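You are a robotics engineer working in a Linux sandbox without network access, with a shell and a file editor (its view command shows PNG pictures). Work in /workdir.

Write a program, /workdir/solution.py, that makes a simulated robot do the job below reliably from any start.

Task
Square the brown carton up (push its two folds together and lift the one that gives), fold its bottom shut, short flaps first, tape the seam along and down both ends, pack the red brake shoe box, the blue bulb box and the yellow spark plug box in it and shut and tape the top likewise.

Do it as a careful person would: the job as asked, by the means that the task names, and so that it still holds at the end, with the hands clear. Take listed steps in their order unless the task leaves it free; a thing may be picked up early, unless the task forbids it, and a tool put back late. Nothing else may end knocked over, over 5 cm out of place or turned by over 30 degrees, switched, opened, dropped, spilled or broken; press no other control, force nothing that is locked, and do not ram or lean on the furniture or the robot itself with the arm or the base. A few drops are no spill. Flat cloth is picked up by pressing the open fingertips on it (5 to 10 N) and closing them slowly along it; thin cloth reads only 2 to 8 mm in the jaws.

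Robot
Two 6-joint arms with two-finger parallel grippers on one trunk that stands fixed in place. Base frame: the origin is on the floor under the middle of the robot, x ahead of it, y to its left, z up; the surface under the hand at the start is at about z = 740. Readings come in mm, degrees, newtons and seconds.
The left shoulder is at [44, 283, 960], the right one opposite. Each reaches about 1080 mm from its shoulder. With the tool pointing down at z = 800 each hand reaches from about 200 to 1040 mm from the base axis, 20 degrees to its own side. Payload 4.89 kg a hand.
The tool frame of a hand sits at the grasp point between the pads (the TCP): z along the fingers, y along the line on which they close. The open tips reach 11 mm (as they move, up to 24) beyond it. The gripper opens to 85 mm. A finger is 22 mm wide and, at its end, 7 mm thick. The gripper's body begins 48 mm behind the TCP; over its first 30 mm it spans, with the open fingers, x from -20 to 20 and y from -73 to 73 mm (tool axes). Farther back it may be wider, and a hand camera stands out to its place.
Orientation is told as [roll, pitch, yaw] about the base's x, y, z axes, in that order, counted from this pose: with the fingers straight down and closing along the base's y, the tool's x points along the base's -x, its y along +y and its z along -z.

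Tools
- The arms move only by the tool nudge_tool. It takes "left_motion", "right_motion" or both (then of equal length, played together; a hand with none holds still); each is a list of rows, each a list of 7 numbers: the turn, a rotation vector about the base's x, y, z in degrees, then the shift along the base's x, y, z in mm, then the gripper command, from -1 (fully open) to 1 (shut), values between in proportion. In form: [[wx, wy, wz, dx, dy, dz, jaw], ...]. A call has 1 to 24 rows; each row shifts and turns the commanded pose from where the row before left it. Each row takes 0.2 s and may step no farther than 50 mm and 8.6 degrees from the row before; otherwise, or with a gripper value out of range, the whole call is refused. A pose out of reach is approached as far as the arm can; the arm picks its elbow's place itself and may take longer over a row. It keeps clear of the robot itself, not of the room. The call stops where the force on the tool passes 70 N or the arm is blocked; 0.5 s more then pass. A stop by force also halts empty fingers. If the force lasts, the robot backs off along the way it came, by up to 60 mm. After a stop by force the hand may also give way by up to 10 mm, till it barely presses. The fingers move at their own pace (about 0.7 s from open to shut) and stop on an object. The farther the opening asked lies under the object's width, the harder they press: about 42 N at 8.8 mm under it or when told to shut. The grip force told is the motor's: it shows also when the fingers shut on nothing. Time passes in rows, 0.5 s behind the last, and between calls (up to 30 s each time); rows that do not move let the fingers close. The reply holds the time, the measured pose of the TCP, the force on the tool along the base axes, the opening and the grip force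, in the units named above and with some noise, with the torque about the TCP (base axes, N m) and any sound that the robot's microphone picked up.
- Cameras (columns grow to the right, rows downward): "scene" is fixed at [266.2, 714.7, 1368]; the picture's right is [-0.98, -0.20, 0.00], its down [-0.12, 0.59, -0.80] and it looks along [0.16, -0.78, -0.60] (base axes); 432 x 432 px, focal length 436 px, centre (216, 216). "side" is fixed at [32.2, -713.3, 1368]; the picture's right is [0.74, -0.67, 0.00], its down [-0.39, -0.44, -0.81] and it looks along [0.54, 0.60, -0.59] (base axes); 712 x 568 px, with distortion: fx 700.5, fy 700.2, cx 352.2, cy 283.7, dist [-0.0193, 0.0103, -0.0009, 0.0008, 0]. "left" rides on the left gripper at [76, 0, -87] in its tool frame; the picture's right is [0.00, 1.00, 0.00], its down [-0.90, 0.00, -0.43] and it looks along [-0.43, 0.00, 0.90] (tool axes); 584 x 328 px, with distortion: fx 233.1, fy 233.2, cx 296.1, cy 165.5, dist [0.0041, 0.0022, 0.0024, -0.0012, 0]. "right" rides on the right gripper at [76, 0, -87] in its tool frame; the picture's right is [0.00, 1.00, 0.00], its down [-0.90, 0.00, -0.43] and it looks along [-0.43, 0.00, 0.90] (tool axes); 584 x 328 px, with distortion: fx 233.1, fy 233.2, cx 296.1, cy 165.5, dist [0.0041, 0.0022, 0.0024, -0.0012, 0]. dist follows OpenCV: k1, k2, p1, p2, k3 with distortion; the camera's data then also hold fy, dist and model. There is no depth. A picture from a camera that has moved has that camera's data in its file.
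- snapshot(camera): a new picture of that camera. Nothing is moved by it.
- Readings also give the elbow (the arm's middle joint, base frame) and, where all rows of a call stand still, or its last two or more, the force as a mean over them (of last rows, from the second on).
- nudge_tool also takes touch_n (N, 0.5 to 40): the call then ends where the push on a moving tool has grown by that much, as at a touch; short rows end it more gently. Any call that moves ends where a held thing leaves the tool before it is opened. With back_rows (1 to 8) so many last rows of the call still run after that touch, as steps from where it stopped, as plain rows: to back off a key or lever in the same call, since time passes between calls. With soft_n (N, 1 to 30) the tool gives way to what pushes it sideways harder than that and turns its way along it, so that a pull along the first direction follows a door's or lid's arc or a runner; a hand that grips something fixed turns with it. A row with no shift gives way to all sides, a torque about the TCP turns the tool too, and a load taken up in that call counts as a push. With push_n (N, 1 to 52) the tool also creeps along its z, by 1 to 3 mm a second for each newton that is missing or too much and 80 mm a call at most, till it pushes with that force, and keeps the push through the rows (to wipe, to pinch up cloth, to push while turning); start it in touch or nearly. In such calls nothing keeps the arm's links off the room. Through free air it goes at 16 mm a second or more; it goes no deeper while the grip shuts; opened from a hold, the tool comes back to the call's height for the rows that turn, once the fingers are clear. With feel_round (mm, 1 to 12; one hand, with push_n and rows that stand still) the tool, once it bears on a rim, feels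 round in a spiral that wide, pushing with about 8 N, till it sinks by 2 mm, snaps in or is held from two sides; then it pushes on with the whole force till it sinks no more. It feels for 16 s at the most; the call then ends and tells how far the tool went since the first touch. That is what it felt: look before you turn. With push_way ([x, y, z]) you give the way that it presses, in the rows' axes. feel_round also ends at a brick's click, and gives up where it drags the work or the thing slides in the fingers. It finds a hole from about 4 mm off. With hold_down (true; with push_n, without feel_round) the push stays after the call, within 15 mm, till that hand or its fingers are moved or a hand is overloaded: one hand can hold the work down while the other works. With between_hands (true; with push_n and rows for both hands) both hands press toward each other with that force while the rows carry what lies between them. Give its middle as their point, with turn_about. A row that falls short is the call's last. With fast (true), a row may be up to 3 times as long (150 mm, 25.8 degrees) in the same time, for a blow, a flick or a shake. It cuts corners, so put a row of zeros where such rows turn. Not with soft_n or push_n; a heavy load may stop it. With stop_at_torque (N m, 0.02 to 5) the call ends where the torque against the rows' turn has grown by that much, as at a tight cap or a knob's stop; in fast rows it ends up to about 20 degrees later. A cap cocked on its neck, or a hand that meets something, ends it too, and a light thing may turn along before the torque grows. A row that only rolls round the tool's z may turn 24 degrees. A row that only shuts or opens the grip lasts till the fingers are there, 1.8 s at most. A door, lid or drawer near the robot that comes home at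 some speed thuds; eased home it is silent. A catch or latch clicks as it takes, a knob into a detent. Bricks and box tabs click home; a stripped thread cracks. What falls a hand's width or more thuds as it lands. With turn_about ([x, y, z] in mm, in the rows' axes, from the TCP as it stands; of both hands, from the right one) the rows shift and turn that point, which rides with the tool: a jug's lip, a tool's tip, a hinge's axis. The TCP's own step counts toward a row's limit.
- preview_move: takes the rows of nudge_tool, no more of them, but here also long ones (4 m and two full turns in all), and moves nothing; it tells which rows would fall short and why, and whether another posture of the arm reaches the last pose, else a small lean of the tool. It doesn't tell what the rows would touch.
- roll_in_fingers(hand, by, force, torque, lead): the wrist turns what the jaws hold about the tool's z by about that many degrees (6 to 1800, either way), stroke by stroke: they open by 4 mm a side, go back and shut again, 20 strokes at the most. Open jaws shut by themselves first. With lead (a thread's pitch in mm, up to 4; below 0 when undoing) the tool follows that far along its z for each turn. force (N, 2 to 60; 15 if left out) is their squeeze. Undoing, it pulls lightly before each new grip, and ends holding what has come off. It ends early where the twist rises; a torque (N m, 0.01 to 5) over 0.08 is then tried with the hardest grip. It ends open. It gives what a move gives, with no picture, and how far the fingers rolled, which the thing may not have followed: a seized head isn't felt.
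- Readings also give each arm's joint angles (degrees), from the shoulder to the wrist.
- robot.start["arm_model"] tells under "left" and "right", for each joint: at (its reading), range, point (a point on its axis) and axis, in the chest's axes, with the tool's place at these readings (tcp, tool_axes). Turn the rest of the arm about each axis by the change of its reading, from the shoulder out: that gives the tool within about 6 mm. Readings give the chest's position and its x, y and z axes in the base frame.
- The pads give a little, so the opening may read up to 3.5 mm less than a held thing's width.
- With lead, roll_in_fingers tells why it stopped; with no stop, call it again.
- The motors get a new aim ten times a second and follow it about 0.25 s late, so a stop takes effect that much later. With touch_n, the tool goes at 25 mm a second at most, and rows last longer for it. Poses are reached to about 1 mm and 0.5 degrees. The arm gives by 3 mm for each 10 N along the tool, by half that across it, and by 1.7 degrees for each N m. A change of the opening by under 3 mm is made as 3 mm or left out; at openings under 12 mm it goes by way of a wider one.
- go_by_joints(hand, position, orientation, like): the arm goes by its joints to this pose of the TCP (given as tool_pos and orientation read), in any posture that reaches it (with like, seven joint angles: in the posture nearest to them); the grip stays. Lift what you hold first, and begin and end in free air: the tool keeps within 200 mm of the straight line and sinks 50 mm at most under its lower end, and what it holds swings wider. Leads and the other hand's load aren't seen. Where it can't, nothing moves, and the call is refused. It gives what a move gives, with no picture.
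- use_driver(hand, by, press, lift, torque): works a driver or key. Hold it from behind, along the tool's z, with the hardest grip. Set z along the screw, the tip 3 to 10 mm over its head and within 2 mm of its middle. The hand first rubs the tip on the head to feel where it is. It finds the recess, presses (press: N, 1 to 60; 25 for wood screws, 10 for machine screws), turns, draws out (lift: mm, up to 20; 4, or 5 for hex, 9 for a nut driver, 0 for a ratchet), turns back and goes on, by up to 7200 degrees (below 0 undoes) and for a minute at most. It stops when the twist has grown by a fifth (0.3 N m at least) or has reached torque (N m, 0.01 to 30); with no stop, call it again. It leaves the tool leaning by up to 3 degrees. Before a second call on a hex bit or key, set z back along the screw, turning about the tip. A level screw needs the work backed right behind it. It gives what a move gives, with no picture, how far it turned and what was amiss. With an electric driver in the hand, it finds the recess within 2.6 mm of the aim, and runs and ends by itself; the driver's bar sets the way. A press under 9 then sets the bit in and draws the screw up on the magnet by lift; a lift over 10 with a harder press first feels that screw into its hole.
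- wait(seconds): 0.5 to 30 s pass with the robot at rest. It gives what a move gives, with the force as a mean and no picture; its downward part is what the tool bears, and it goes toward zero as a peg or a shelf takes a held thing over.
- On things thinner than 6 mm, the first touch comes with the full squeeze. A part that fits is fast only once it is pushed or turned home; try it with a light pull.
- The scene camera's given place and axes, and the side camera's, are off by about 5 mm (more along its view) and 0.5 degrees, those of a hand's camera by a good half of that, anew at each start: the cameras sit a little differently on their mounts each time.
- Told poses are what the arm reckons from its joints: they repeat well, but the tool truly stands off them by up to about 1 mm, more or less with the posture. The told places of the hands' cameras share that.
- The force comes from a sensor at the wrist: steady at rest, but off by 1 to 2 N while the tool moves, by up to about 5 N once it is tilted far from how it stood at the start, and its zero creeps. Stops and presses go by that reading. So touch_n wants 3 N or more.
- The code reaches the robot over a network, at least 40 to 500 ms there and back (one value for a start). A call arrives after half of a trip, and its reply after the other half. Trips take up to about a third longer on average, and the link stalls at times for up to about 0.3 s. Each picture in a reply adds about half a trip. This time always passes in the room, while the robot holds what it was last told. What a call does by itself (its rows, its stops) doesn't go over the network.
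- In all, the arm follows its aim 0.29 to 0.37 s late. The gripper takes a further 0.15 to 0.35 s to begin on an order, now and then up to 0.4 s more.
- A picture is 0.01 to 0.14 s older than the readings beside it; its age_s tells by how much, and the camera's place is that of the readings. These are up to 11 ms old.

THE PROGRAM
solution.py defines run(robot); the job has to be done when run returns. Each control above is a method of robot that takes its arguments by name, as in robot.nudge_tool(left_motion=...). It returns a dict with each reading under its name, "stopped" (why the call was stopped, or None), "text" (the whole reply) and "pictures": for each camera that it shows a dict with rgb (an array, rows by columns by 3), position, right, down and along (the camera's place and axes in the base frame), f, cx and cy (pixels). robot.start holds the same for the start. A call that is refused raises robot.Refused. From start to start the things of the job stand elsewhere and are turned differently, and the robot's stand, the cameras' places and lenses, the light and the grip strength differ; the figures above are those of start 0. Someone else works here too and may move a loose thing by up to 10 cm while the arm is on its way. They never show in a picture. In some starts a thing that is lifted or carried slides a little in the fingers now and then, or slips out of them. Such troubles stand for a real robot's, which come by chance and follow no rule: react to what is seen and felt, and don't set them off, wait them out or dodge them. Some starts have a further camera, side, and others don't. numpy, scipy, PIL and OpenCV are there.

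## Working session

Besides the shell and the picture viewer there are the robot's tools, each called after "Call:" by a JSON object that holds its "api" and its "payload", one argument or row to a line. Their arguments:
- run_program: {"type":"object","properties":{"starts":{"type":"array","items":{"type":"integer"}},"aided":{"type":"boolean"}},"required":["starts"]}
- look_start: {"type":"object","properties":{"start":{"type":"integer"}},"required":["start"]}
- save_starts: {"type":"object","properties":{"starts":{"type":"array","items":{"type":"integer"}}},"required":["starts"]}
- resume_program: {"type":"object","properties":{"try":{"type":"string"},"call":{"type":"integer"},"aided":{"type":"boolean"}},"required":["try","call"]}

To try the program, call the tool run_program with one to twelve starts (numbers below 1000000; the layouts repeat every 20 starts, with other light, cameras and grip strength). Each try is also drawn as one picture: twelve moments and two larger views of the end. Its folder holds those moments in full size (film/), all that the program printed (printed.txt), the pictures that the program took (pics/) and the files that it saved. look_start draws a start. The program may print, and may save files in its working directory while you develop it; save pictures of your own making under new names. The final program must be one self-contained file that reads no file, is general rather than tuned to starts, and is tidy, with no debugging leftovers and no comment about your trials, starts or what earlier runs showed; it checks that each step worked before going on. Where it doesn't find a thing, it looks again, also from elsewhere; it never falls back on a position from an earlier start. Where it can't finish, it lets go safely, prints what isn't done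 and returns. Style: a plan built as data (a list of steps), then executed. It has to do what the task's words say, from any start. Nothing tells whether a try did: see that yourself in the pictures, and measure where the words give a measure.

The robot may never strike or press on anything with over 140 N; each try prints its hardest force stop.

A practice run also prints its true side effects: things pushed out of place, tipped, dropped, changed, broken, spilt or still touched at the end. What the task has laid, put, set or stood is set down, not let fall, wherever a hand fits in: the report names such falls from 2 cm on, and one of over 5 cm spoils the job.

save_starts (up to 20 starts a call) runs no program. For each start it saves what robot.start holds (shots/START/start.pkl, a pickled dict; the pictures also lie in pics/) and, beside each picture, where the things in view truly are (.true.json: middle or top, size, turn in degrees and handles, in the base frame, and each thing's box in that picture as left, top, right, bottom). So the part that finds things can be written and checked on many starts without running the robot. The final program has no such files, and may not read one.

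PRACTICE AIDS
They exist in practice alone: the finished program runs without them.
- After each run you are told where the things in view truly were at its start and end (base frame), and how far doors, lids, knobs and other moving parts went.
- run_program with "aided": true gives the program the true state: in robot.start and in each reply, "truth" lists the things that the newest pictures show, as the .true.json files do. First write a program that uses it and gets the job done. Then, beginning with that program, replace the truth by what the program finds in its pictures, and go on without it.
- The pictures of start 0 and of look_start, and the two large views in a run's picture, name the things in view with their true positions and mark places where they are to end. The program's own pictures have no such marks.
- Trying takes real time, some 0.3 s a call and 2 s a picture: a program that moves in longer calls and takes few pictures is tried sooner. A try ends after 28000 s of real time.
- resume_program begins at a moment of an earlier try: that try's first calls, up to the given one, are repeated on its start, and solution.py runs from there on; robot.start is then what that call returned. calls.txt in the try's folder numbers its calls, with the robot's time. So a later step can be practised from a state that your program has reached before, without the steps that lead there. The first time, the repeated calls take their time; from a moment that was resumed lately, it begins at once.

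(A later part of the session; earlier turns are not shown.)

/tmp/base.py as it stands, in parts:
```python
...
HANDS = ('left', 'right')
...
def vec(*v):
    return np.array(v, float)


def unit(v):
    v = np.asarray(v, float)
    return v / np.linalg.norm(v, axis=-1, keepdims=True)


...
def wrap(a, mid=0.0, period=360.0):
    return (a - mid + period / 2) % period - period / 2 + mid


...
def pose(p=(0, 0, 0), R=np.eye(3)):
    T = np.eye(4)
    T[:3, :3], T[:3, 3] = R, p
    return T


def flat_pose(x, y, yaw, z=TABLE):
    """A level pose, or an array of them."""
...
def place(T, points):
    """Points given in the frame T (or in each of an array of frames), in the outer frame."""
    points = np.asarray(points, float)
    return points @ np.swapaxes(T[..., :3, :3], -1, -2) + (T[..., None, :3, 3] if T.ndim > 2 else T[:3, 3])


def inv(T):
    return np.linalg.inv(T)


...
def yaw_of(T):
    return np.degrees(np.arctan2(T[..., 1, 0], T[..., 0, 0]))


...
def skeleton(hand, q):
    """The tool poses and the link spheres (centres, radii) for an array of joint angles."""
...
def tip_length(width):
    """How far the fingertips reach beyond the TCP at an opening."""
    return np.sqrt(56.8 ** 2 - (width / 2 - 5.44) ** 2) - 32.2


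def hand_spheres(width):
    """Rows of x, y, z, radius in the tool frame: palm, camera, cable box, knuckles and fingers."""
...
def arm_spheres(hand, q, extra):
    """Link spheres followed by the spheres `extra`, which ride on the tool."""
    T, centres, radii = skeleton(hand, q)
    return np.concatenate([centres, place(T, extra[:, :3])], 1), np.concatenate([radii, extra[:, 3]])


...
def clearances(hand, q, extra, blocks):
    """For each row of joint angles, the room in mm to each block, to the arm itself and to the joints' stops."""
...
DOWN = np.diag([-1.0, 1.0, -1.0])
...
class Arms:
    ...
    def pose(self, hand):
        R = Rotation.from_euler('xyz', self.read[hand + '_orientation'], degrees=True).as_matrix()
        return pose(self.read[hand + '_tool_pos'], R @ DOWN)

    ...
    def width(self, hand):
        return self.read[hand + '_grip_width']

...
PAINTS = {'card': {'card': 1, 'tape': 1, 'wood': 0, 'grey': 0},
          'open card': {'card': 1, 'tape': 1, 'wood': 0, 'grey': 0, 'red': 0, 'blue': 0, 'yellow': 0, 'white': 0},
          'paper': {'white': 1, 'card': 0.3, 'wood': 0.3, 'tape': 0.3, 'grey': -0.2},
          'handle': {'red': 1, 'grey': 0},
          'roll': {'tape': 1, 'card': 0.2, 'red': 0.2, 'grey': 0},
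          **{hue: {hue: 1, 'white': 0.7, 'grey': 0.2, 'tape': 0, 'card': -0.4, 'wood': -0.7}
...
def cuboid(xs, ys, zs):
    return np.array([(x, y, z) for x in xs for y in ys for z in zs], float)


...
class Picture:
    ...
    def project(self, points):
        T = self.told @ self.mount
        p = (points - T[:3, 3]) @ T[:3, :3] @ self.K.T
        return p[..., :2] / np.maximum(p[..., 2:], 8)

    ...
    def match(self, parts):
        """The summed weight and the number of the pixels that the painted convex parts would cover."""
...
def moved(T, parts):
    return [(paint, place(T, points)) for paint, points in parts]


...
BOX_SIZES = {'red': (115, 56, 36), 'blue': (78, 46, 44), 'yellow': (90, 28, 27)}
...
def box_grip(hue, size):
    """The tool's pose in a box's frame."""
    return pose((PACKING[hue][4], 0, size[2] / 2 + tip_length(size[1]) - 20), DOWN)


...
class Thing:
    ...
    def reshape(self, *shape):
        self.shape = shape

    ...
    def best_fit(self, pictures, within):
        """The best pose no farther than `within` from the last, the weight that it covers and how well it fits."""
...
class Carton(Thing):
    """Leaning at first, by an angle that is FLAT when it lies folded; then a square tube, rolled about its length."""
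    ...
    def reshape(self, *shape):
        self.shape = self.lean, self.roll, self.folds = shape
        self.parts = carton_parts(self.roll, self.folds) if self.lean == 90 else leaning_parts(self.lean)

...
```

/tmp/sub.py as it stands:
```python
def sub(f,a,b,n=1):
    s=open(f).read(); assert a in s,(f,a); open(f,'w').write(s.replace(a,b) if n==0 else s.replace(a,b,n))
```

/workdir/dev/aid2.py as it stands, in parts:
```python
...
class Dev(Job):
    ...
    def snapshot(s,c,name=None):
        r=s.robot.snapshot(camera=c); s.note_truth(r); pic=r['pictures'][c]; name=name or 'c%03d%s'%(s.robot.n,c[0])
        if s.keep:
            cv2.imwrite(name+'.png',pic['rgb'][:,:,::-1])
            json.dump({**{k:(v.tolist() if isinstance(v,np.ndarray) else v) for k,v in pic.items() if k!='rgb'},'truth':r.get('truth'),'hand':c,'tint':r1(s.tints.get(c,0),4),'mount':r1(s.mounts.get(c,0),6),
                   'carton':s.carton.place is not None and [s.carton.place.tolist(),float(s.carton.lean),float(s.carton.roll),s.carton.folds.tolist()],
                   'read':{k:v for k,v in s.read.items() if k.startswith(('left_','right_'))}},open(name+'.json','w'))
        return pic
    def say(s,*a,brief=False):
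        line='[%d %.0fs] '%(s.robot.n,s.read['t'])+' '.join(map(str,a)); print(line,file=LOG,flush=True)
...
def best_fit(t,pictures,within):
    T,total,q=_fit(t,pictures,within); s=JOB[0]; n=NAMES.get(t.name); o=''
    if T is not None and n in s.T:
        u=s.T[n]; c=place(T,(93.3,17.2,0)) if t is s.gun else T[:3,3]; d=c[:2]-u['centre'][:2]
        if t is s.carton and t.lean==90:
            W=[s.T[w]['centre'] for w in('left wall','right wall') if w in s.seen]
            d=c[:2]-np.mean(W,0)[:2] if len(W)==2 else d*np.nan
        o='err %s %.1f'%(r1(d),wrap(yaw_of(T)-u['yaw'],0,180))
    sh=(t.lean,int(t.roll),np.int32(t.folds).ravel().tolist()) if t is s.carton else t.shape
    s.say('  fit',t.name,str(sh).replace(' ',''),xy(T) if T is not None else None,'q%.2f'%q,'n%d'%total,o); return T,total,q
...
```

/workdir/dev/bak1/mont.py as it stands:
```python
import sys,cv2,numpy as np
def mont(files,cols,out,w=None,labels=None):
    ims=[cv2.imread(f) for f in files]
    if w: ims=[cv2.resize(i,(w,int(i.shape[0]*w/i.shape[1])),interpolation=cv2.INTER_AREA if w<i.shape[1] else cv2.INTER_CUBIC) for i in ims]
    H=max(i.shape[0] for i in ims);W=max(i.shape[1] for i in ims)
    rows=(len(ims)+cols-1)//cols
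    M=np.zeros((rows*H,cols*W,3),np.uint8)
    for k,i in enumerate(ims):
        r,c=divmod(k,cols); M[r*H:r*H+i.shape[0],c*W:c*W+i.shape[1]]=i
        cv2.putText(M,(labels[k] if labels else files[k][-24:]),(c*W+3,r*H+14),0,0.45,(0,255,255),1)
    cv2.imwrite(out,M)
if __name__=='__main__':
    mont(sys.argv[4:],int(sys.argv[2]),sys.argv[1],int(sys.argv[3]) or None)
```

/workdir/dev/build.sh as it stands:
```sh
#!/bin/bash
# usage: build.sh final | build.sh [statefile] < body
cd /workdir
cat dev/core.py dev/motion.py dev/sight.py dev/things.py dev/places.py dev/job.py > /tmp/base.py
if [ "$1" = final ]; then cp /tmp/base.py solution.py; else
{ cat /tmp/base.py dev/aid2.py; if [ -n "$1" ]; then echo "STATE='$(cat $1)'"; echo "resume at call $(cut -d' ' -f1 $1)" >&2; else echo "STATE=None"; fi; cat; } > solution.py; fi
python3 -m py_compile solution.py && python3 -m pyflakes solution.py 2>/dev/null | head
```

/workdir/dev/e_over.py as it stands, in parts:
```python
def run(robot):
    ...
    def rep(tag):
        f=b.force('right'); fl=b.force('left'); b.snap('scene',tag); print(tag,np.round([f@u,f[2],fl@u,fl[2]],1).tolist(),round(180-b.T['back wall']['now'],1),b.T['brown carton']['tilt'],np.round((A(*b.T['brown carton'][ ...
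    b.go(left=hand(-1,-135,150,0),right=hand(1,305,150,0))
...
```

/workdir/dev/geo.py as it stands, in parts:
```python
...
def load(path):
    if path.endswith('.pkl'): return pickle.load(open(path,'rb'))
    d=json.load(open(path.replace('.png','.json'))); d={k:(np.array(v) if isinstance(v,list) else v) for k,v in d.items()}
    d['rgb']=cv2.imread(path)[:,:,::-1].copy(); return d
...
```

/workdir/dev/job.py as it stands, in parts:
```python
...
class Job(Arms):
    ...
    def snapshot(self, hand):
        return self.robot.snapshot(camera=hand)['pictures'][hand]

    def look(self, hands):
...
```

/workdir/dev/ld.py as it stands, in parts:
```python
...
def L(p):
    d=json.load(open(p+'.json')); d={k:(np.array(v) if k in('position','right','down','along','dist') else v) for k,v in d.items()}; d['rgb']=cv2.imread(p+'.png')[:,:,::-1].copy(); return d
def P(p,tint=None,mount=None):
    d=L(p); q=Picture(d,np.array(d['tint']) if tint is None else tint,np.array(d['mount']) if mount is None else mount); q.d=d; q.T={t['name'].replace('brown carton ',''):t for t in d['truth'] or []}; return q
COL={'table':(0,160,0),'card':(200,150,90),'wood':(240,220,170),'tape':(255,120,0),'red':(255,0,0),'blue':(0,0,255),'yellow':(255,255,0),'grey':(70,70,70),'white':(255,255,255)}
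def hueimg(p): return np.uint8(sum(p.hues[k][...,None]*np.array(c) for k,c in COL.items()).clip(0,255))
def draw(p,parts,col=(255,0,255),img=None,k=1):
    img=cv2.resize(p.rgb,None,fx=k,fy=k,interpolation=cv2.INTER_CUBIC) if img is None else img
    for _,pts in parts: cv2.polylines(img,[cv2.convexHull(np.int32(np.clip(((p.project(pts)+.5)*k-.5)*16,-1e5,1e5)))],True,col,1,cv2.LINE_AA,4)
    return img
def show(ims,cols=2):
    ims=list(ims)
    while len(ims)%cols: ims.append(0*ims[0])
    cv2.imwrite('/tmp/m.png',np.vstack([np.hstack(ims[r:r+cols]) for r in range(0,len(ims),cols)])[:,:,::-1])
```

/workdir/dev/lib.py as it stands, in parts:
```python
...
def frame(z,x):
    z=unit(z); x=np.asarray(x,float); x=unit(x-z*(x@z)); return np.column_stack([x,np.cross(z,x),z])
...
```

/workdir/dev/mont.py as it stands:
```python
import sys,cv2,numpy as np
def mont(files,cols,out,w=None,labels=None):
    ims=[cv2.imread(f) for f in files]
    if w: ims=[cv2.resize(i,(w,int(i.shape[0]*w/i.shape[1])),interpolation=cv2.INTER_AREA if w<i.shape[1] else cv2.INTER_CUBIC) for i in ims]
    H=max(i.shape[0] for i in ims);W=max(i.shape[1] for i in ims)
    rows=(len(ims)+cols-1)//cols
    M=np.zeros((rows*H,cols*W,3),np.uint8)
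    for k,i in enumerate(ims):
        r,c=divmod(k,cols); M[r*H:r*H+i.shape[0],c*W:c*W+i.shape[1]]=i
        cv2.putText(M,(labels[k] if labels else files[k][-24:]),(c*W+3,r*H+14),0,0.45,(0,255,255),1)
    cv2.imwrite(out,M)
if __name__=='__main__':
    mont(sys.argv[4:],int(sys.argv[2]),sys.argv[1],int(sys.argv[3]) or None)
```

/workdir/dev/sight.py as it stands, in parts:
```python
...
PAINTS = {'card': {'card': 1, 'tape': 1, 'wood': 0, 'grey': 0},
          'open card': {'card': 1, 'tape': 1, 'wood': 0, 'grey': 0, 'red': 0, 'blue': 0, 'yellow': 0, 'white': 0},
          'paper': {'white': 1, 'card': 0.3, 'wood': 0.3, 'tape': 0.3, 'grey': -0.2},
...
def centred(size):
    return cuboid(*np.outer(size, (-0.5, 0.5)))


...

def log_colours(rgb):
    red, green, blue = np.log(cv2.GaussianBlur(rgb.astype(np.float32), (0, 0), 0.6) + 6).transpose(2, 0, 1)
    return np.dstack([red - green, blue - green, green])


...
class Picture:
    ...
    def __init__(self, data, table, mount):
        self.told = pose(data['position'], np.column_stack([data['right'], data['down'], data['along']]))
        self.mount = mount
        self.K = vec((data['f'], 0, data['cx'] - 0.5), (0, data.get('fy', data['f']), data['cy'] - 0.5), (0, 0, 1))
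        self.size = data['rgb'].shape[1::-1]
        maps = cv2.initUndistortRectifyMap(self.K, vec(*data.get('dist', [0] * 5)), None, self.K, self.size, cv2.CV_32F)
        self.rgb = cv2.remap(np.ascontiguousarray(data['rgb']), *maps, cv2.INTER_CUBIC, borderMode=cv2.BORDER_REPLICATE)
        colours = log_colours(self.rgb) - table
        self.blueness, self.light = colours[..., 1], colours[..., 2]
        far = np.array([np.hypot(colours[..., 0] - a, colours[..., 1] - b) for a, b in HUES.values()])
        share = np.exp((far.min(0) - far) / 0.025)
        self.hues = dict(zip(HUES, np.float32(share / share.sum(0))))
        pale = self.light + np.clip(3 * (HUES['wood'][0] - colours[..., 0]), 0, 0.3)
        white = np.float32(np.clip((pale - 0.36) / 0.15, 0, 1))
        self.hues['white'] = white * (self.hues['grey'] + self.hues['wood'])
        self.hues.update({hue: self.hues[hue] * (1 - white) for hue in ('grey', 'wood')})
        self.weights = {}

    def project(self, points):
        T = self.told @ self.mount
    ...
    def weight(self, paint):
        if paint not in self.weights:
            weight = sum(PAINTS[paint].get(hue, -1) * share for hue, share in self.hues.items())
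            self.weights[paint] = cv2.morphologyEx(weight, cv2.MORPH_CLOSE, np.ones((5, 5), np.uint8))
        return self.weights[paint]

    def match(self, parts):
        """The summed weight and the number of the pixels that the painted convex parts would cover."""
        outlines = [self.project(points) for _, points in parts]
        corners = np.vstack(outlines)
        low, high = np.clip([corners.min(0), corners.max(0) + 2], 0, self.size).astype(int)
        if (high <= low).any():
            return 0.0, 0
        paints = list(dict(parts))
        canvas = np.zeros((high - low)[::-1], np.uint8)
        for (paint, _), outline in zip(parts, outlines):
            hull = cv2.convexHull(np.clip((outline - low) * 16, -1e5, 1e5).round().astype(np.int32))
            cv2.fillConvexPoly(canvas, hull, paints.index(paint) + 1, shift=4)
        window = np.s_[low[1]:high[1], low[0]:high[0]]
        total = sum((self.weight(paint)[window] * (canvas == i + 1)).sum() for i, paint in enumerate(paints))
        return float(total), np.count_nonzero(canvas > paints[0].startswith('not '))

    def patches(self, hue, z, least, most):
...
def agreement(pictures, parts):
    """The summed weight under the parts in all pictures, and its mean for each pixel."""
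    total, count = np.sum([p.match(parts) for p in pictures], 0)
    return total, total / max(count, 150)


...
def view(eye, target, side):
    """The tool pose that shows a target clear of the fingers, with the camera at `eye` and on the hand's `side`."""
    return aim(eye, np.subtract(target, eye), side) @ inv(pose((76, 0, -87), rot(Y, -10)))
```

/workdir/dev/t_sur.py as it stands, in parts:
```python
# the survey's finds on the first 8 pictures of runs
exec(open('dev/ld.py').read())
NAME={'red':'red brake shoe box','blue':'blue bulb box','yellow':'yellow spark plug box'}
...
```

```bash
cd /workdir; for r in 046_start20 046_start22 046_start24 047_start37 047_start42; do echo $r; for f in c003l.png s1.png s2.png s4.png s5.png s6.png s9.png s11.png s12.png log.txt film.png; do [ -e runs/$r/$f ] && echo -n "$f $(stat -c %y runs/$r/$f | cut -c12-19)  "; done; echo; tail -1 runs/$r/calls.txt; done; grep -n "out of reach" -r runs/047_start42/*.txt | head -3; ls runs/047_start42 | grep -v "^c[0-9]"
```

```text
046_start20
c003l.png 15:30:43  s1.png 15:33:43  s2.png 15:35:22  s4.png 15:37:26  log.txt 15:44:00  film.png 00:00:00  
199 389.8 s snapshot
046_start22
c003l.png 15:30:43  s1.png 15:35:00  s2.png 15:37:49  s4.png 15:39:53  log.txt 15:45:16  film.png 00:00:00  
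216 483.6 s wait
046_start24
c003l.png 15:30:42  s1.png 15:33:42  s2.png 15:35:39  s4.png 15:37:52  s5.png 15:44:18  s6.png 15:47:06  s9.png 15:51:13  s11.png 15:53:38  s12.png 16:01:00  log.txt 16:01:16  film.png 00:00:00  
438 892.7 s snapshot
047_start37
c003l.png 16:34:13  s1.png 16:37:29  log.txt 16:46:05  film.png 00:00:00  
176 403.4 s nudge_tool
047_start42
c003l.png 16:34:11  s1.png 16:38:11  s2.png 16:40:40  s4.png 16:43:20  s5.png 17:16:17  s6.png 17:20:21  s9.png 17:25:43  s11.png 17:29:13  log.txt 17:57:39  film.png 00:00:00  
956 1913.5 s snapshot
runs/047_start42/log.txt:63:[177 403s]    OFF {'right': [0.0, 0.0]} {'right': [-40.0, -17.0, 0.0, 144.0, 54.0, 45.0, -50.0]} a pose was out of reach
runs/047_start42/log.txt:64:[177 403s] TROUBLE tape (0,) a move was stopped: a pose was out of reach
runs/047_start42/log.txt:88:[269 570s]    OFF {'right': [0.0, 0.0]} {'right': [-42.0, -18.0, 0.0, 144.0, 54.0, 45.0, -50.0]} a pose was out of reach
calls.txt
film
film.png
log.txt
pics
printed.txt
s0.json
s0.png
s1.json
s1.png
s10.json
s10.png
s11.json
s11.png
s2.json
s2.png
s3.json
s3.png
s4.json
s4.png
s5.json
s5.png
s6.json
s6.png
s7.json
s7.png
s8.json
s8.png
s9.json
s9.png
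solution.py
state1.txt
state10.txt
state11.txt
state12.txt
state2.txt
state3.txt
state4.txt
state5.txt
state6.txt
state7.txt
state8.txt
state9.txt
t177.json
t177.png
t269.json
t269.png
t360.json
t360.png
t701.json
t701.png
t782.json
t782.png
t862.json
t862.png
t941.json
t941.png
```

```bash
cd /workdir; for r in runs/034_* runs/035_* runs/038_*; do f=$(ls -tr $r/*.png | grep -v film | head -1); g=$(ls -tr $r/*.png | grep -v film| tail -1); echo "$r $(stat -c %y $f | cut -c12-19) $(stat -c %y $g | cut -c12-19) $(tail -1 $r/calls.txt)"; done
```

```text
runs/034_start0 12:56:30 12:56:44 12 13.8 s snapshot
runs/034_start1 12:57:19 12:57:32 12 13.4 s snapshot
runs/034_start2 12:56:31 12:56:46 12 15.1 s snapshot
runs/034_start3 12:57:13 12:57:28 12 17.0 s snapshot
runs/034_start4 12:56:33 12:56:50 12 14.5 s snapshot
runs/034_start5 12:56:30 12:56:43 12 12.9 s snapshot
runs/034_start6 12:55:48 12:56:05 12 15.2 s snapshot
runs/034_start7 12:55:48 12:56:03 12 13.2 s snapshot
runs/034_start8 12:55:47 12:56:02 12 13.6 s snapshot
runs/034_start9 12:55:47 12:56:05 12 14.8 s snapshot
runs/035_start10 13:00:32 13:00:41 10 9.7 s snapshot
runs/035_start11 12:59:53 13:00:07 12 11.9 s snapshot
runs/035_start12 12:59:50 13:00:05 12 14.7 s snapshot
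runs/035_start13 12:59:55 13:00:09 12 12.5 s snapshot
runs/035_start14 13:00:34 13:00:47 12 15.0 s snapshot
runs/035_start15 13:00:34 13:00:47 12 13.6 s snapshot
runs/035_start16 13:00:38 13:00:51 12 13.4 s snapshot
runs/035_start17 13:01:10 13:01:23 12 15.0 s snapshot
runs/035_start18 12:59:57 13:00:08 12 11.1 s snapshot
runs/035_start19 13:01:13 13:01:26 12 16.5 s snapshot
runs/038_start1 13:24:56 13:25:47 22 41.9 s snapshot
runs/038_start15 13:24:55 13:25:47 22 42.0 s snapshot
runs/038_start2 13:24:56 13:25:50 22 43.4 s snapshot
runs/038_start4 13:24:55 13:25:51 22 43.0 s snapshot
runs/038_start9 13:25:45 13:26:36 22 43.3 s snapshot
```

```bash
cd /workdir
cat > /tmp/d3.py <<'E'
exec(open('/tmp/base.py').read())
for q in ([-40,-17,144,54,45,-50],[-42,-18,144,54,45,-50],[-42,-20,145,54,43,-49],[-39,-16,147,59,42,-44],[-39,-15,147,61,43,-45]):
    q=np.array([q],float); c,r=arm_spheres('right',q,hand_spheres(22))
    D=np.linalg.norm(c[0][:,None]-c[0][None],axis=-1)-r[:,None]-r[None]
    A=D[:8,20:]; i,j=np.unravel_index(A.argmin(),A.shape)
    print({k:round(v[0]) for k,v in clearances('right',q,hand_spheres(22),{}).items()},i,j+20,np.round(c[0,i]),np.round(c[0,j+20]),np.round(skeleton('right',q)[0][0,:3,3]))
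E
python3 /tmp/d3.py; grep -rn "preview" dev/*.py | head -5; grep -rl "preview_move" runs/*/solution.py | head; python3 dev/mont.py /tmp/m.png 2 584 runs/047_start37/c043l.png runs/047_start37/c044r.png runs/047_start37/c048l.png runs/047_start37/c049r.png runs/047_start42/c559l.png runs/047_start42/c560r.png
```

```text
{'plate': 169, 'mast': 151, 'head': 78, 'itself': 27, 'joints': 136, 'reach': 558} 3 33 [ 133. -301. 1028.] [ 228. -314. 1044.] [ 298. -221.  985.]
{'plate': 168, 'mast': 149, 'head': 78, 'itself': 27, 'joints': 136, 'reach': 558} 3 33 [ 136. -303. 1027.] [ 230. -318. 1045.] [ 304. -229.  986.]
{'plate': 168, 'mast': 136, 'head': 73, 'itself': 27, 'joints': 128, 'reach': 565} 3 33 [ 134. -301. 1027.] [ 229. -310. 1046.] [ 307. -224.  986.]
{'plate': 164, 'mast': 155, 'head': 79, 'itself': 29, 'joints': 112, 'reach': 579} 3 33 [ 132. -300. 1028.] [ 231. -299. 1032.] [ 301. -211.  966.]
{'plate': 161, 'mast': 162, 'head': 83, 'itself': 28, 'joints': 112, 'reach': 579} 3 33 [ 133. -301. 1028.] [ 230. -303. 1025.] [ 301. -215.  960.]
runs/032_start14/solution.py
runs/033_start14/solution.py
```

View /tmp/m.png

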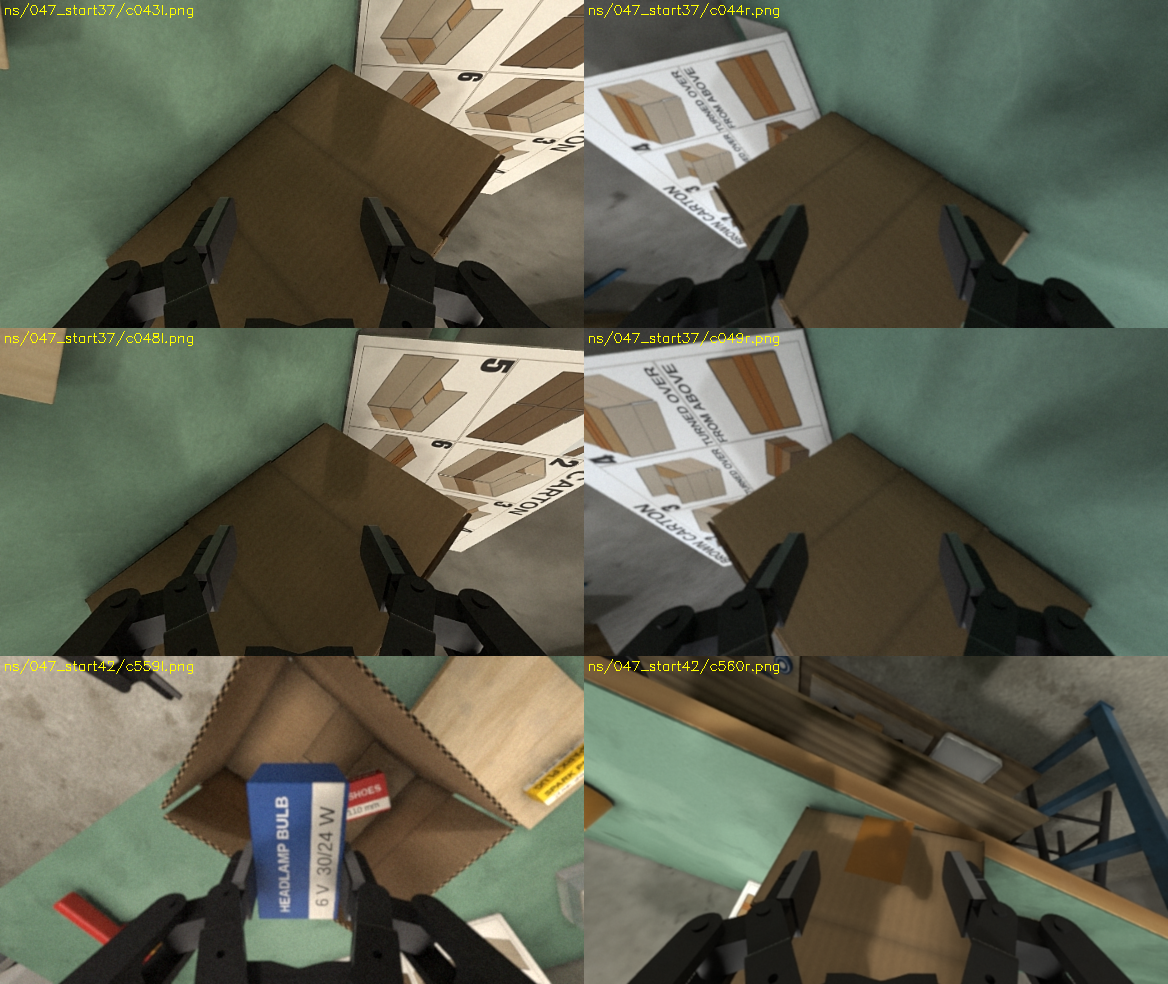

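```bash
cd /workdir; cat > dev/t_carton.py <<'E'
# benchmark of carton fits on saved pictures with truth
exec(open('dev/ld.py').read()); import re,os
def cases(runs):
    out=[]
    for r in runs:
        log=open('runs/%s/log.txt'%r).read().split('\n'); last=None; step=0; done=set()
        for line in log:
            m=re.match(r'\[(\d+) .*== (\d+)',line)
            if m: step=int(m.group(2))
            m=re.match(r'\[(\d+) \d+s\]   fit carton \(90,(-?\d+),(\[.*?\])\) \((-?\d+), (-?\d+), (-?\d+)\)',line)
            if not m or m.group(1) in done: continue
            done.add(m.group(1)); n=int(m.group(1)); fs=['runs/%s/c%03dl'%(r,n-1),'runs/%s/c%03dr'%(r,n)]
            if not all(os.path.exists(f+'.png') for f in fs): continue
            T={}
            for f in fs: T.update({t['name'].replace('brown carton ',''):t for t in json.load(open(f+'.json'))['truth'] or []})
            if 'brown carton' not in T: continue
            if 'left wall' in T and 'right wall' in T: c=np.mean([T[w]['centre'] for w in('left wall','right wall')],0)
            elif 'back wall' in T: c=np.mean([T[w]['centre'] for w in('brown carton','back wall')],0)
            else: continue
            folds=np.array(eval(m.group(3)),float).reshape(2,2,2)
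            for e,nm in enumerate(('bottom','top')):
                for k,ns in enumerate((('left','right'),('front','back'))):
                    v=[T['%s %s flap'%(a,nm)]['now'] for a in ns if '%s %s flap'%(a,nm) in T]
                    if v and abs(np.mean(v)-folds[e,k,0])>25: folds[e,k]=np.mean(v)
            out.append((r,n,step,fs,(90,int(m.group(2)),folds),flat_pose(c[0],c[1],wrap(T['brown carton']['yaw'],-100,180))))
    return out
def bench(C,tag,show=True):
    E=[]; rng=np.random.default_rng(0)
    for r,n,step,fs,shape,T in C:
        c=Carton(); c.reshape(*shape); c.place=T@flat_pose(*rng.normal(0,(4,4,2)),z=0); F,tot,q=c.best_fit([P(f) for f in fs],140)
        e=(np.linalg.norm((F-T)[:2,3]),wrap(yaw_of(F)-yaw_of(T),0,180),q); E.append(e)
    E=np.array(E); print(tag,len(E),'mm med %.1f p90 %.1f max %.1f; deg med %.2f p90 %.2f max %.1f; q min %.2f med %.2f'%(*np.percentile(E[:,0],(50,90,100)),*np.percentile(np.abs(E[:,1]),(50,90,100)),*np.percentile(E[:,2],(0,50))),
        [(C[i][0][-2:],C[i][1],C[i][2],round(E[i,0]),round(E[i,1],1)) for i in np.argsort(-E[:,0]-2*np.abs(E[:,1]))[:6]] if show else '',flush=True); return E
E
cat > /tmp/b1.py <<'E'
exec(open('dev/t_carton.py').read())
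C=cases(['046_start20','046_start22','046_start24','047_start42'])+cases(['047_start37'])[:3]
C=[c for c in C if not(c[0]=='047_start42' and (180<c[1]<460 or c[1]>660))]
for v in sys.argv[1:]:
    PAINTS['open card'].update(eval('dict(%s)'%v)); bench(C,v)
E
export OMP_NUM_THREADS=1; time (python3 /tmp/b1.py "white=0" "white=-1,wood=-.3,grey=0" & python3 /tmp/b1.py "white=-1" "white=-1,wood=-.3,grey=-.3"; wait)
```

```text
white=-1 95 mm med 2.7 p90 5.8 max 70.6; deg med 0.62 p90 3.11 max 38.4; q min 0.51 med 0.75 [('22', 170, 5, 66, np.float64(38.4)), ('22', 176, 5, 71, np.float64(-30.6)), ('22', 173, 5, 68, np.float64(-30.8)), ('42', 522, 6, 16, np.float64(8.2)), ('42', 560, 8, 13, np.float64(7.4)), ('42', 563, 8, 11, np.float64(6.2))]
white=0 95 mm med 2.6 p90 5.9 max 77.7; deg med 0.60 p90 2.90 max 41.4; q min 0.53 med 0.75 [('22', 170, 5, 78, np.float64(41.4)), ('22', 173, 5, 69, np.float64(-30.7)), ('22', 176, 5, 69, np.float64(-30.5)), ('37', 49, 2, 41, np.float64(3.3)), ('42', 522, 6, 16, np.float64(8.3)), ('42', 560, 8, 10, np.float64(5.2))]
white=-1,wood=-.3,grey=-.3 95 mm med 2.4 p90 6.0 max 20.1; deg med 0.67 p90 2.79 max 13.0; q min 0.44 med 0.71 [('22', 176, 5, 20, np.float64(13.0)), ('42', 522, 6, 19, np.float64(10.9)), ('22', 173, 5, 16, np.float64(10.7)), ('22', 170, 5, 12, np.float64(8.1)), ('42', 560, 8, 8, np.float64(4.5)), ('22', 76, 2, 6, np.float64(-3.3))]
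white=-1,wood=-.3,grey=0 95 mm med 2.8 p90 6.2 max 66.6; deg med 0.63 p90 2.57 max 31.2; q min 0.47 med 0.73 [('22', 176, 5, 67, np.float64(-30.5)), ('22', 173, 5, 62, np.float64(-31.2)), ('22', 170, 5, 20, np.float64(12.8)), ('42', 522, 6, 18, np.float64(10.1)), ('22', 76, 2, 7, np.float64(-4.1)), ('42', 560, 8, 7, np.float64(3.9))]
real	2m7.664s
user	3m56.463s
sys	0m8.355s
```

```bash
cd /workdir; cat > /tmp/b2.py <<'E'
exec(open('dev/t_carton.py').read())
C=cases(['046_start22','047_start42']); ims=[]
PAINTS['open card'].update(white=-1,wood=-.3,grey=-.3)
for r,n,step,fs,shape,T in C:
    if (r[-2:],n) in (('22',173),('42',522),('22',76)):
        c=Carton(); c.reshape(*shape); c.place=T; ps=[P(f) for f in fs]; F,tot,q=c.best_fit(ps,140)
        for p in ps: ims+=[draw(p,moved(F,c.parts),(255,0,255),draw(p,moved(T,c.parts),(0,255,255))),hueimg(p)]
show([cv2.resize(i,None,fx=.75,fy=.75,interpolation=cv2.INTER_AREA) for i in ims],4)
E
python3 /tmp/b2.py
```

```text
(no output)
```

View /tmp/m.png

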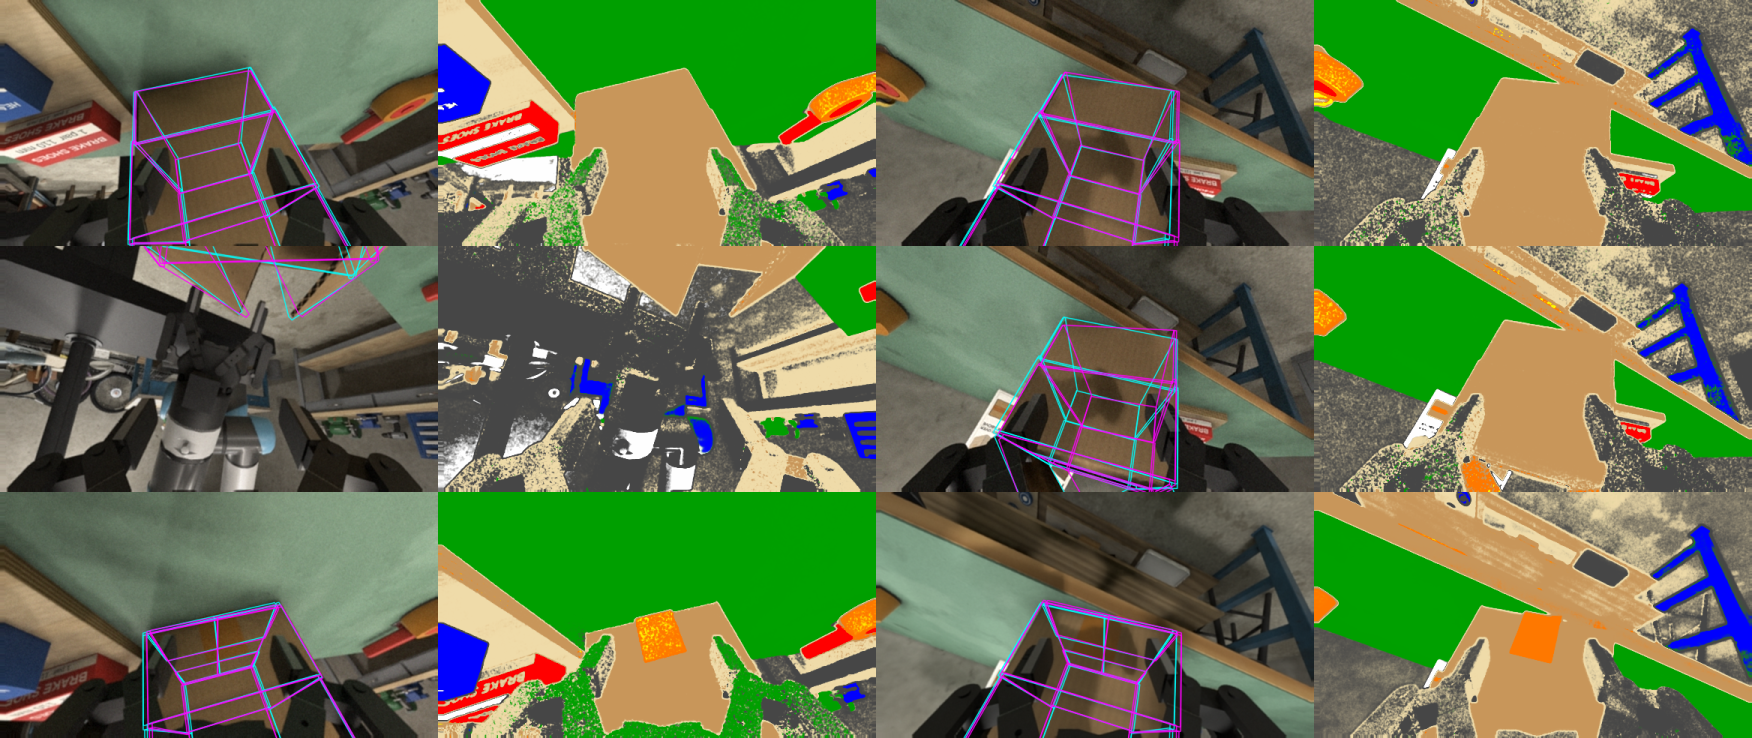

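```bash
cd /workdir; cat > /tmp/b3.py <<'E'
exec(open('dev/t_carton.py').read())
CAM=pose((76,0,-87),np.column_stack([(0,1,0),(-0.90,0,-0.43),(-0.43,0,0.90)]))
def mask(p,width):
    S=hand_spheres(width)[4:]; m=np.ones(p.size[::-1],np.float32)
    for s in (-1,1):
        T=S[S[:,1]*s>0]
        for a,b in zip(T,T[1:]):
            pts=np.vstack([c[:3]+c[3]*unit(cuboid((-1,0.01,1),(-1,0,1),(-1,0,1))) for c in (a,b)])
            cv2.fillConvexPoly(m,cv2.convexHull(np.int32(p.project(place(p.told@inv(CAM),pts)))),0)
    return m
ims=[]
for f in ('047_start37/c043l','047_start42/c521l','047_start42/c559l','046_start22/c172l','047_start42/c119r','047_start42/c101l'):
    p=P('runs/'+f); w=p.d['read'][p.d['hand']+'_grip_width']; m=mask(p,w); print(w); ims.append(np.uint8(np.clip(p.rgb*1.5+(1-m[...,None])*vec(60,0,60),0,255)))
show(ims,2)
E
python3 /tmp/b3.py
```

```text
70.4
70.4
43.7
85.2
45.3
50.5
```

View /tmp/m.png

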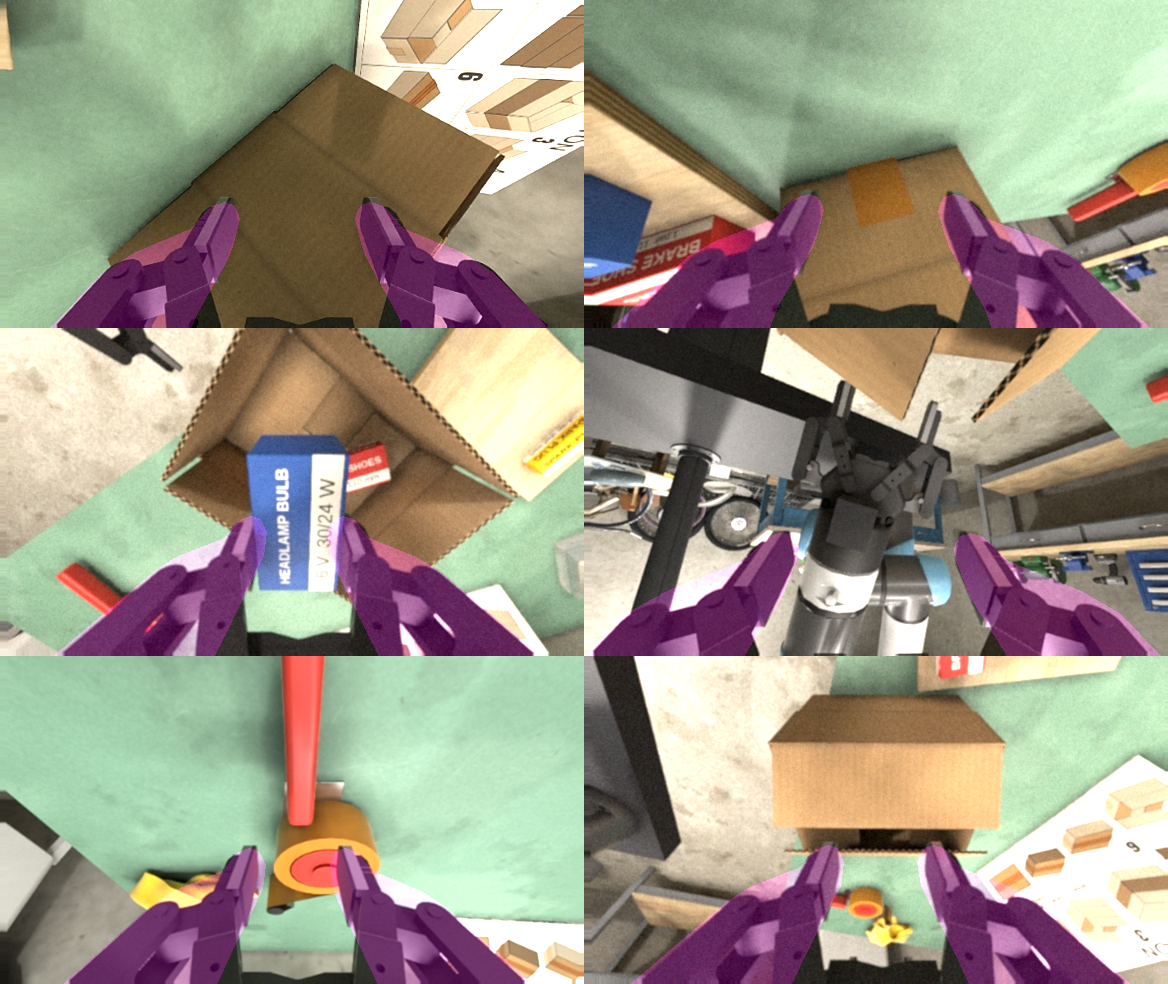

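```bash
cd /workdir; cp -r dev /tmp/dev_bak2; python3 - <<'E'
exec(open('/tmp/sub.py').read())
sub('dev/sight.py',"""'open card': {'card': 1, 'tape': 1, 'wood': 0, 'grey': 0, 'red': 0, 'blue': 0, 'yellow': 0, 'white': 0},""","""'open card': {'card': 1, 'tape': 1, 'wood': -0.3, 'grey': -0.5, 'red': 0, 'blue': 0, 'yellow': 0},""")
sub('dev/sight.py',"""        self.weights = {}

""","""        self.weights, self.clear = {}, np.ones(self.size[::-1], np.float32)
        for points in data['hidden']:
            fill(self.clear, self.project(points), 0)

""")
sub('dev/sight.py',"""        if paint not in self.weights:
            weight = sum(PAINTS[paint].get(hue, -1) * share for hue, share in self.hues.items())
            self.weights[paint] = cv2.morphologyEx(weight, cv2.MORPH_CLOSE, np.ones((5, 5), np.uint8))
        return self.weights[paint]
""","""        \"\"\"Three layers: the pixels' weights with the edges stressed, their plain weights, and which are in view.\"\"\"
        if paint not in self.weights:
            weight = sum(PAINTS[paint].get(hue, -1) * share for hue, share in self.hues.items())
            weight = cv2.morphologyEx(weight, cv2.MORPH_CLOSE, np.ones((5, 5), np.uint8)) * self.clear
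            around, share = (cv2.GaussianBlur(layer, (0, 0), SIG) for layer in (weight, self.clear))
            self.weights[paint] = np.dstack([weight - LAM * around * self.clear / (share + 1e-3), weight, self.clear])
        return self.weights[paint]
""")
sub('dev/sight.py',"""        \"\"\"The summed weight and the number of the pixels that the painted convex parts would cover.\"\"\"""","""        \"\"\"The layers of the weights, summed over the pixels that the painted convex parts would cover.\"\"\"""")
sub('dev/sight.py',"return 0.0, 0\n","return np.zeros(3)\n")
sub('dev/sight.py',"""            hull = cv2.convexHull(np.clip((outline - low) * 16, -1e5, 1e5).round().astype(np.int32))
            cv2.fillConvexPoly(canvas, hull, paints.index(paint) + 1, shift=4)
        window = np.s_[low[1]:high[1], low[0]:high[0]]
        total = sum((self.weight(paint)[window] * (canvas == i + 1)).sum() for i, paint in enumerate(paints))
        return float(total), np.count_nonzero(canvas > paints[0].startswith('not '))
""","""            fill(canvas, outline - low, paints.index(paint) + 1)
        sums = np.zeros(3)
        for i, paint in enumerate(paints):
            mask = np.uint8(canvas == i + 1)
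            mean = cv2.mean(self.weight(paint)[low[1]:high[1], low[0]:high[0]], mask)[:3]
            sums += vec(1, 1, not paint.startswith('not ')) * mean * cv2.countNonZero(mask)
        return sums
""")
sub('dev/sight.py',"""def log_colours(rgb):""","""def fill(canvas, pixels, value):
    hull = cv2.convexHull(np.clip(pixels * 16, -1e5, 1e5).round().astype(np.int32))
    cv2.fillConvexPoly(canvas, hull, value, shift=4)


def hand_parts(width):
    \"\"\"The palm and the fingers as the hand's own camera sees them, in the tool frame.\"\"\"
    y, z = width / 2, tip_length(width) + 3
    finger = vec((-11, y - 1, z), (11, y + 9, z), (11, y - 1, z), (14, y + 33, z - 42), (20, 74, -66),
                 (20, 12, -66), (-11, y - 1, z - 38))
    return [cuboid((-20, 20), (-40, 40), (-66, -44)), finger, finger * (1, -1, 1)]


SIG,LAM=12,0.8
def log_colours(rgb):""")
sub('dev/sight.py',"""    \"\"\"The summed weight under the parts in all pictures, and its mean for each pixel.\"\"\"
    total, count = np.sum([p.match(parts) for p in pictures], 0)
    return total, total / max(count, 150)
""","""    \"\"\"The score of the parts in all pictures, and the mean weight of the pixels under them.\"\"\"
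    score, total, count = sum(p.match(parts) for p in pictures)
    return score, total / max(count, 150)
""")
sub('dev/job.py',"""        return self.robot.snapshot(camera=hand)['pictures'][hand]
""","""        return {**self.robot.snapshot(camera=hand)['pictures'][hand], 'hidden': self.in_front(hand)}

    def in_front(self, hand):
        \"\"\"The hand and what it holds hide a part of its camera's picture.\"\"\"
        parts, thing = hand_parts(self.width(hand)), self.held.get(hand)
        if thing:
            parts += [place(inv(thing.body @ thing.hold), points) for _, points in thing.parts]
        return [place(self.pose(hand), points) for points in parts]
""")
sub('dev/aid2.py',"        return pic\n","        return {**pic,'hidden':s.in_front(c) if c in HANDS else []}\n")
sub('dev/ld.py',"; return d\n","""
    d['hidden']=[]; h=d.get('hand')
    if h in HANDS and 'read' in d:
        r=d['read']; T=pose(r[h+'_tool_pos'],Rotation.from_euler('xyz',r[h+'_orientation'],degrees=True).as_matrix()@DOWN); w=r[h+'_grip_width']; H=hand_parts(w)
        if h=='left' and r[h+'_finger_force']>10:
            k=min(BOX_SIZES,key=lambda k:abs(BOX_SIZES[k][1]-w)); H+=[place(inv(box_grip(k,BOX_SIZES[k])),centred(BOX_SIZES[k]))]
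        d['hidden']=[place(T,x) for x in H]
    return d
""")
E
dev/build.sh final; cat > /tmp/b3.py <<'E'
exec(open('dev/t_carton.py').read())
ims=[]
for f in ('047_start37/c043l','047_start42/c521l','047_start42/c559l','046_start22/c172l','047_start42/c119r','047_start42/c101l'):
    p=P('runs/'+f); m=p.clear; ims.append(np.uint8(np.clip(p.rgb*1.5+(1-m[...,None])*vec(60,0,60),0,255)))
show(ims,2)
E
python3 /tmp/b3.py; cp /tmp/m.png /tmp/m1.png
cat > /tmp/b1.py <<'E'
exec(open('dev/t_carton.py').read())
C=cases(['046_start20','046_start22','046_start24','047_start42'])+cases(['047_start37'])[:3]
C=[c for c in C if not(c[0]=='047_start42' and (180<c[1]<460 or c[1]>660))]
for v in sys.argv[1:]:
    exec(v); bench(C,v)
E
sed -i 's/round(E\[i,1\],1))/round(float(E[i,1]),1))/' dev/t_carton.py
export OMP_NUM_THREADS=1; time (python3 /tmp/b1.py "SIG,LAM=12,0" "SIG,LAM=12,0.9" & python3 /tmp/b1.py "SIG,LAM=12,0.7" "SIG,LAM=6,0.9"; wait)
```

```text
SIG,LAM=12,0.7 95 mm med 2.7 p90 5.8 max 82.9; deg med 0.68 p90 2.13 max 7.9; q min 0.78 med 0.92 [('42', 497, 6, 83, -1.1), ('22', 176, 5, 14, 7.8), ('22', 173, 5, 13, 7.9), ('22', 170, 5, 6, 4.6), ('42', 116, 5, 8, -2.6), ('22', 130, 5, 7, -2.9)]
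SIG,LAM=12,0 95 mm med 2.6 p90 5.7 max 20.4; deg med 0.81 p90 2.31 max 13.2; q min 0.78 med 0.91 [('22', 176, 5, 20, 13.2), ('22', 173, 5, 16, 10.4), ('22', 170, 5, 6, 4.9), ('42', 116, 5, 8, -2.2), ('22', 130, 5, 6, -2.4), ('22', 63, 2, 5, 2.8)]
SIG,LAM=6,0.9 95 mm med 3.3 p90 6.1 max 11.5; deg med 0.66 p90 2.39 max 5.8; q min 0.78 med 0.91 [('22', 176, 5, 11, 5.8), ('22', 173, 5, 10, 5.3), ('42', 506, 6, 6, -3.3), ('22', 170, 5, 6, 3.3), ('22', 46, 2, 5, -3.3), ('22', 50, 2, 5, -2.9)]
SIG,LAM=12,0.9 95 mm med 2.9 p90 5.7 max 83.8; deg med 0.70 p90 2.16 max 6.6; q min 0.78 med 0.92 [('42', 497, 6, 84, -0.6), ('22', 176, 5, 12, 6.6), ('22', 173, 5, 11, 6.0), ('22', 170, 5, 10, 6.3), ('42', 506, 6, 5, -3.4), ('22', 50, 2, 5, -3.3)]
real	2m58.124s
user	5m35.376s
sys	0m8.303s
```

View /tmp/m1.png

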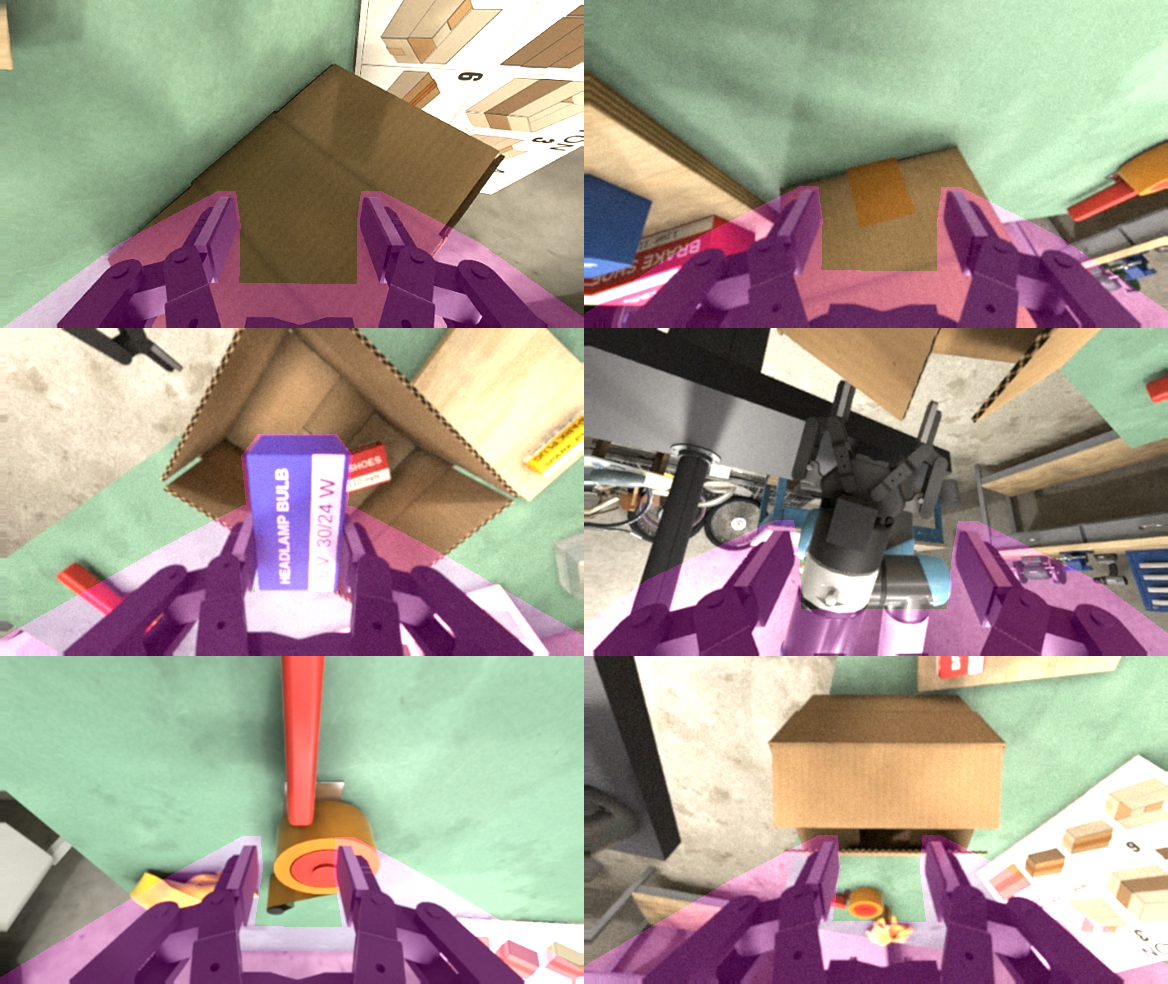

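```bash
cd /workdir; python3 - <<'E'
exec(open('/tmp/sub.py').read())
sub('dev/sight.py',"""    y, z = width / 2, tip_length(width) + 3
    finger = vec((-11, y - 1, z), (11, y + 9, z), (11, y - 1, z), (14, y + 33, z - 42), (20, 74, -66),
                 (20, 12, -66), (-11, y - 1, z - 38))
    return [cuboid((-20, 20), (-40, 40), (-66, -44)), finger, finger * (1, -1, 1)]
""","""    y, z = width / 2, tip_length(width)
    finger = np.vstack([cuboid((-11, 11), (y, y + 8), (z + 2,)), cuboid((-11, 11), (y, y + 14), (z - 40,))])
    knuckle = np.vstack([cuboid((-11, 15), (y + 2, y + 30), (z - 44,)), cuboid((-11, 15), (14, 72), (-80,))])
    return [cuboid((-20, 20), (-40, 40), (-80, -60))] + [part * (1, s, 1) for part in (finger, knuckle) for s in (-1, 1)]
""")
E
dev/build.sh final; cat > /tmp/b3.py <<'E'
exec(open('dev/t_carton.py').read())
ims=[]
for f in ('047_start42/c496l','047_start42/c497r','047_start42/c559l','046_start22/c172l','047_start42/c119r','047_start42/c101l'):
    p=P('runs/'+f); m=p.clear; ims.append(np.uint8(np.clip(p.rgb*1.5+(1-m[...,None])*vec(60,0,60),0,255)))
show(ims,2)
E
python3 /tmp/b3.py
```

```text
(no output)
```

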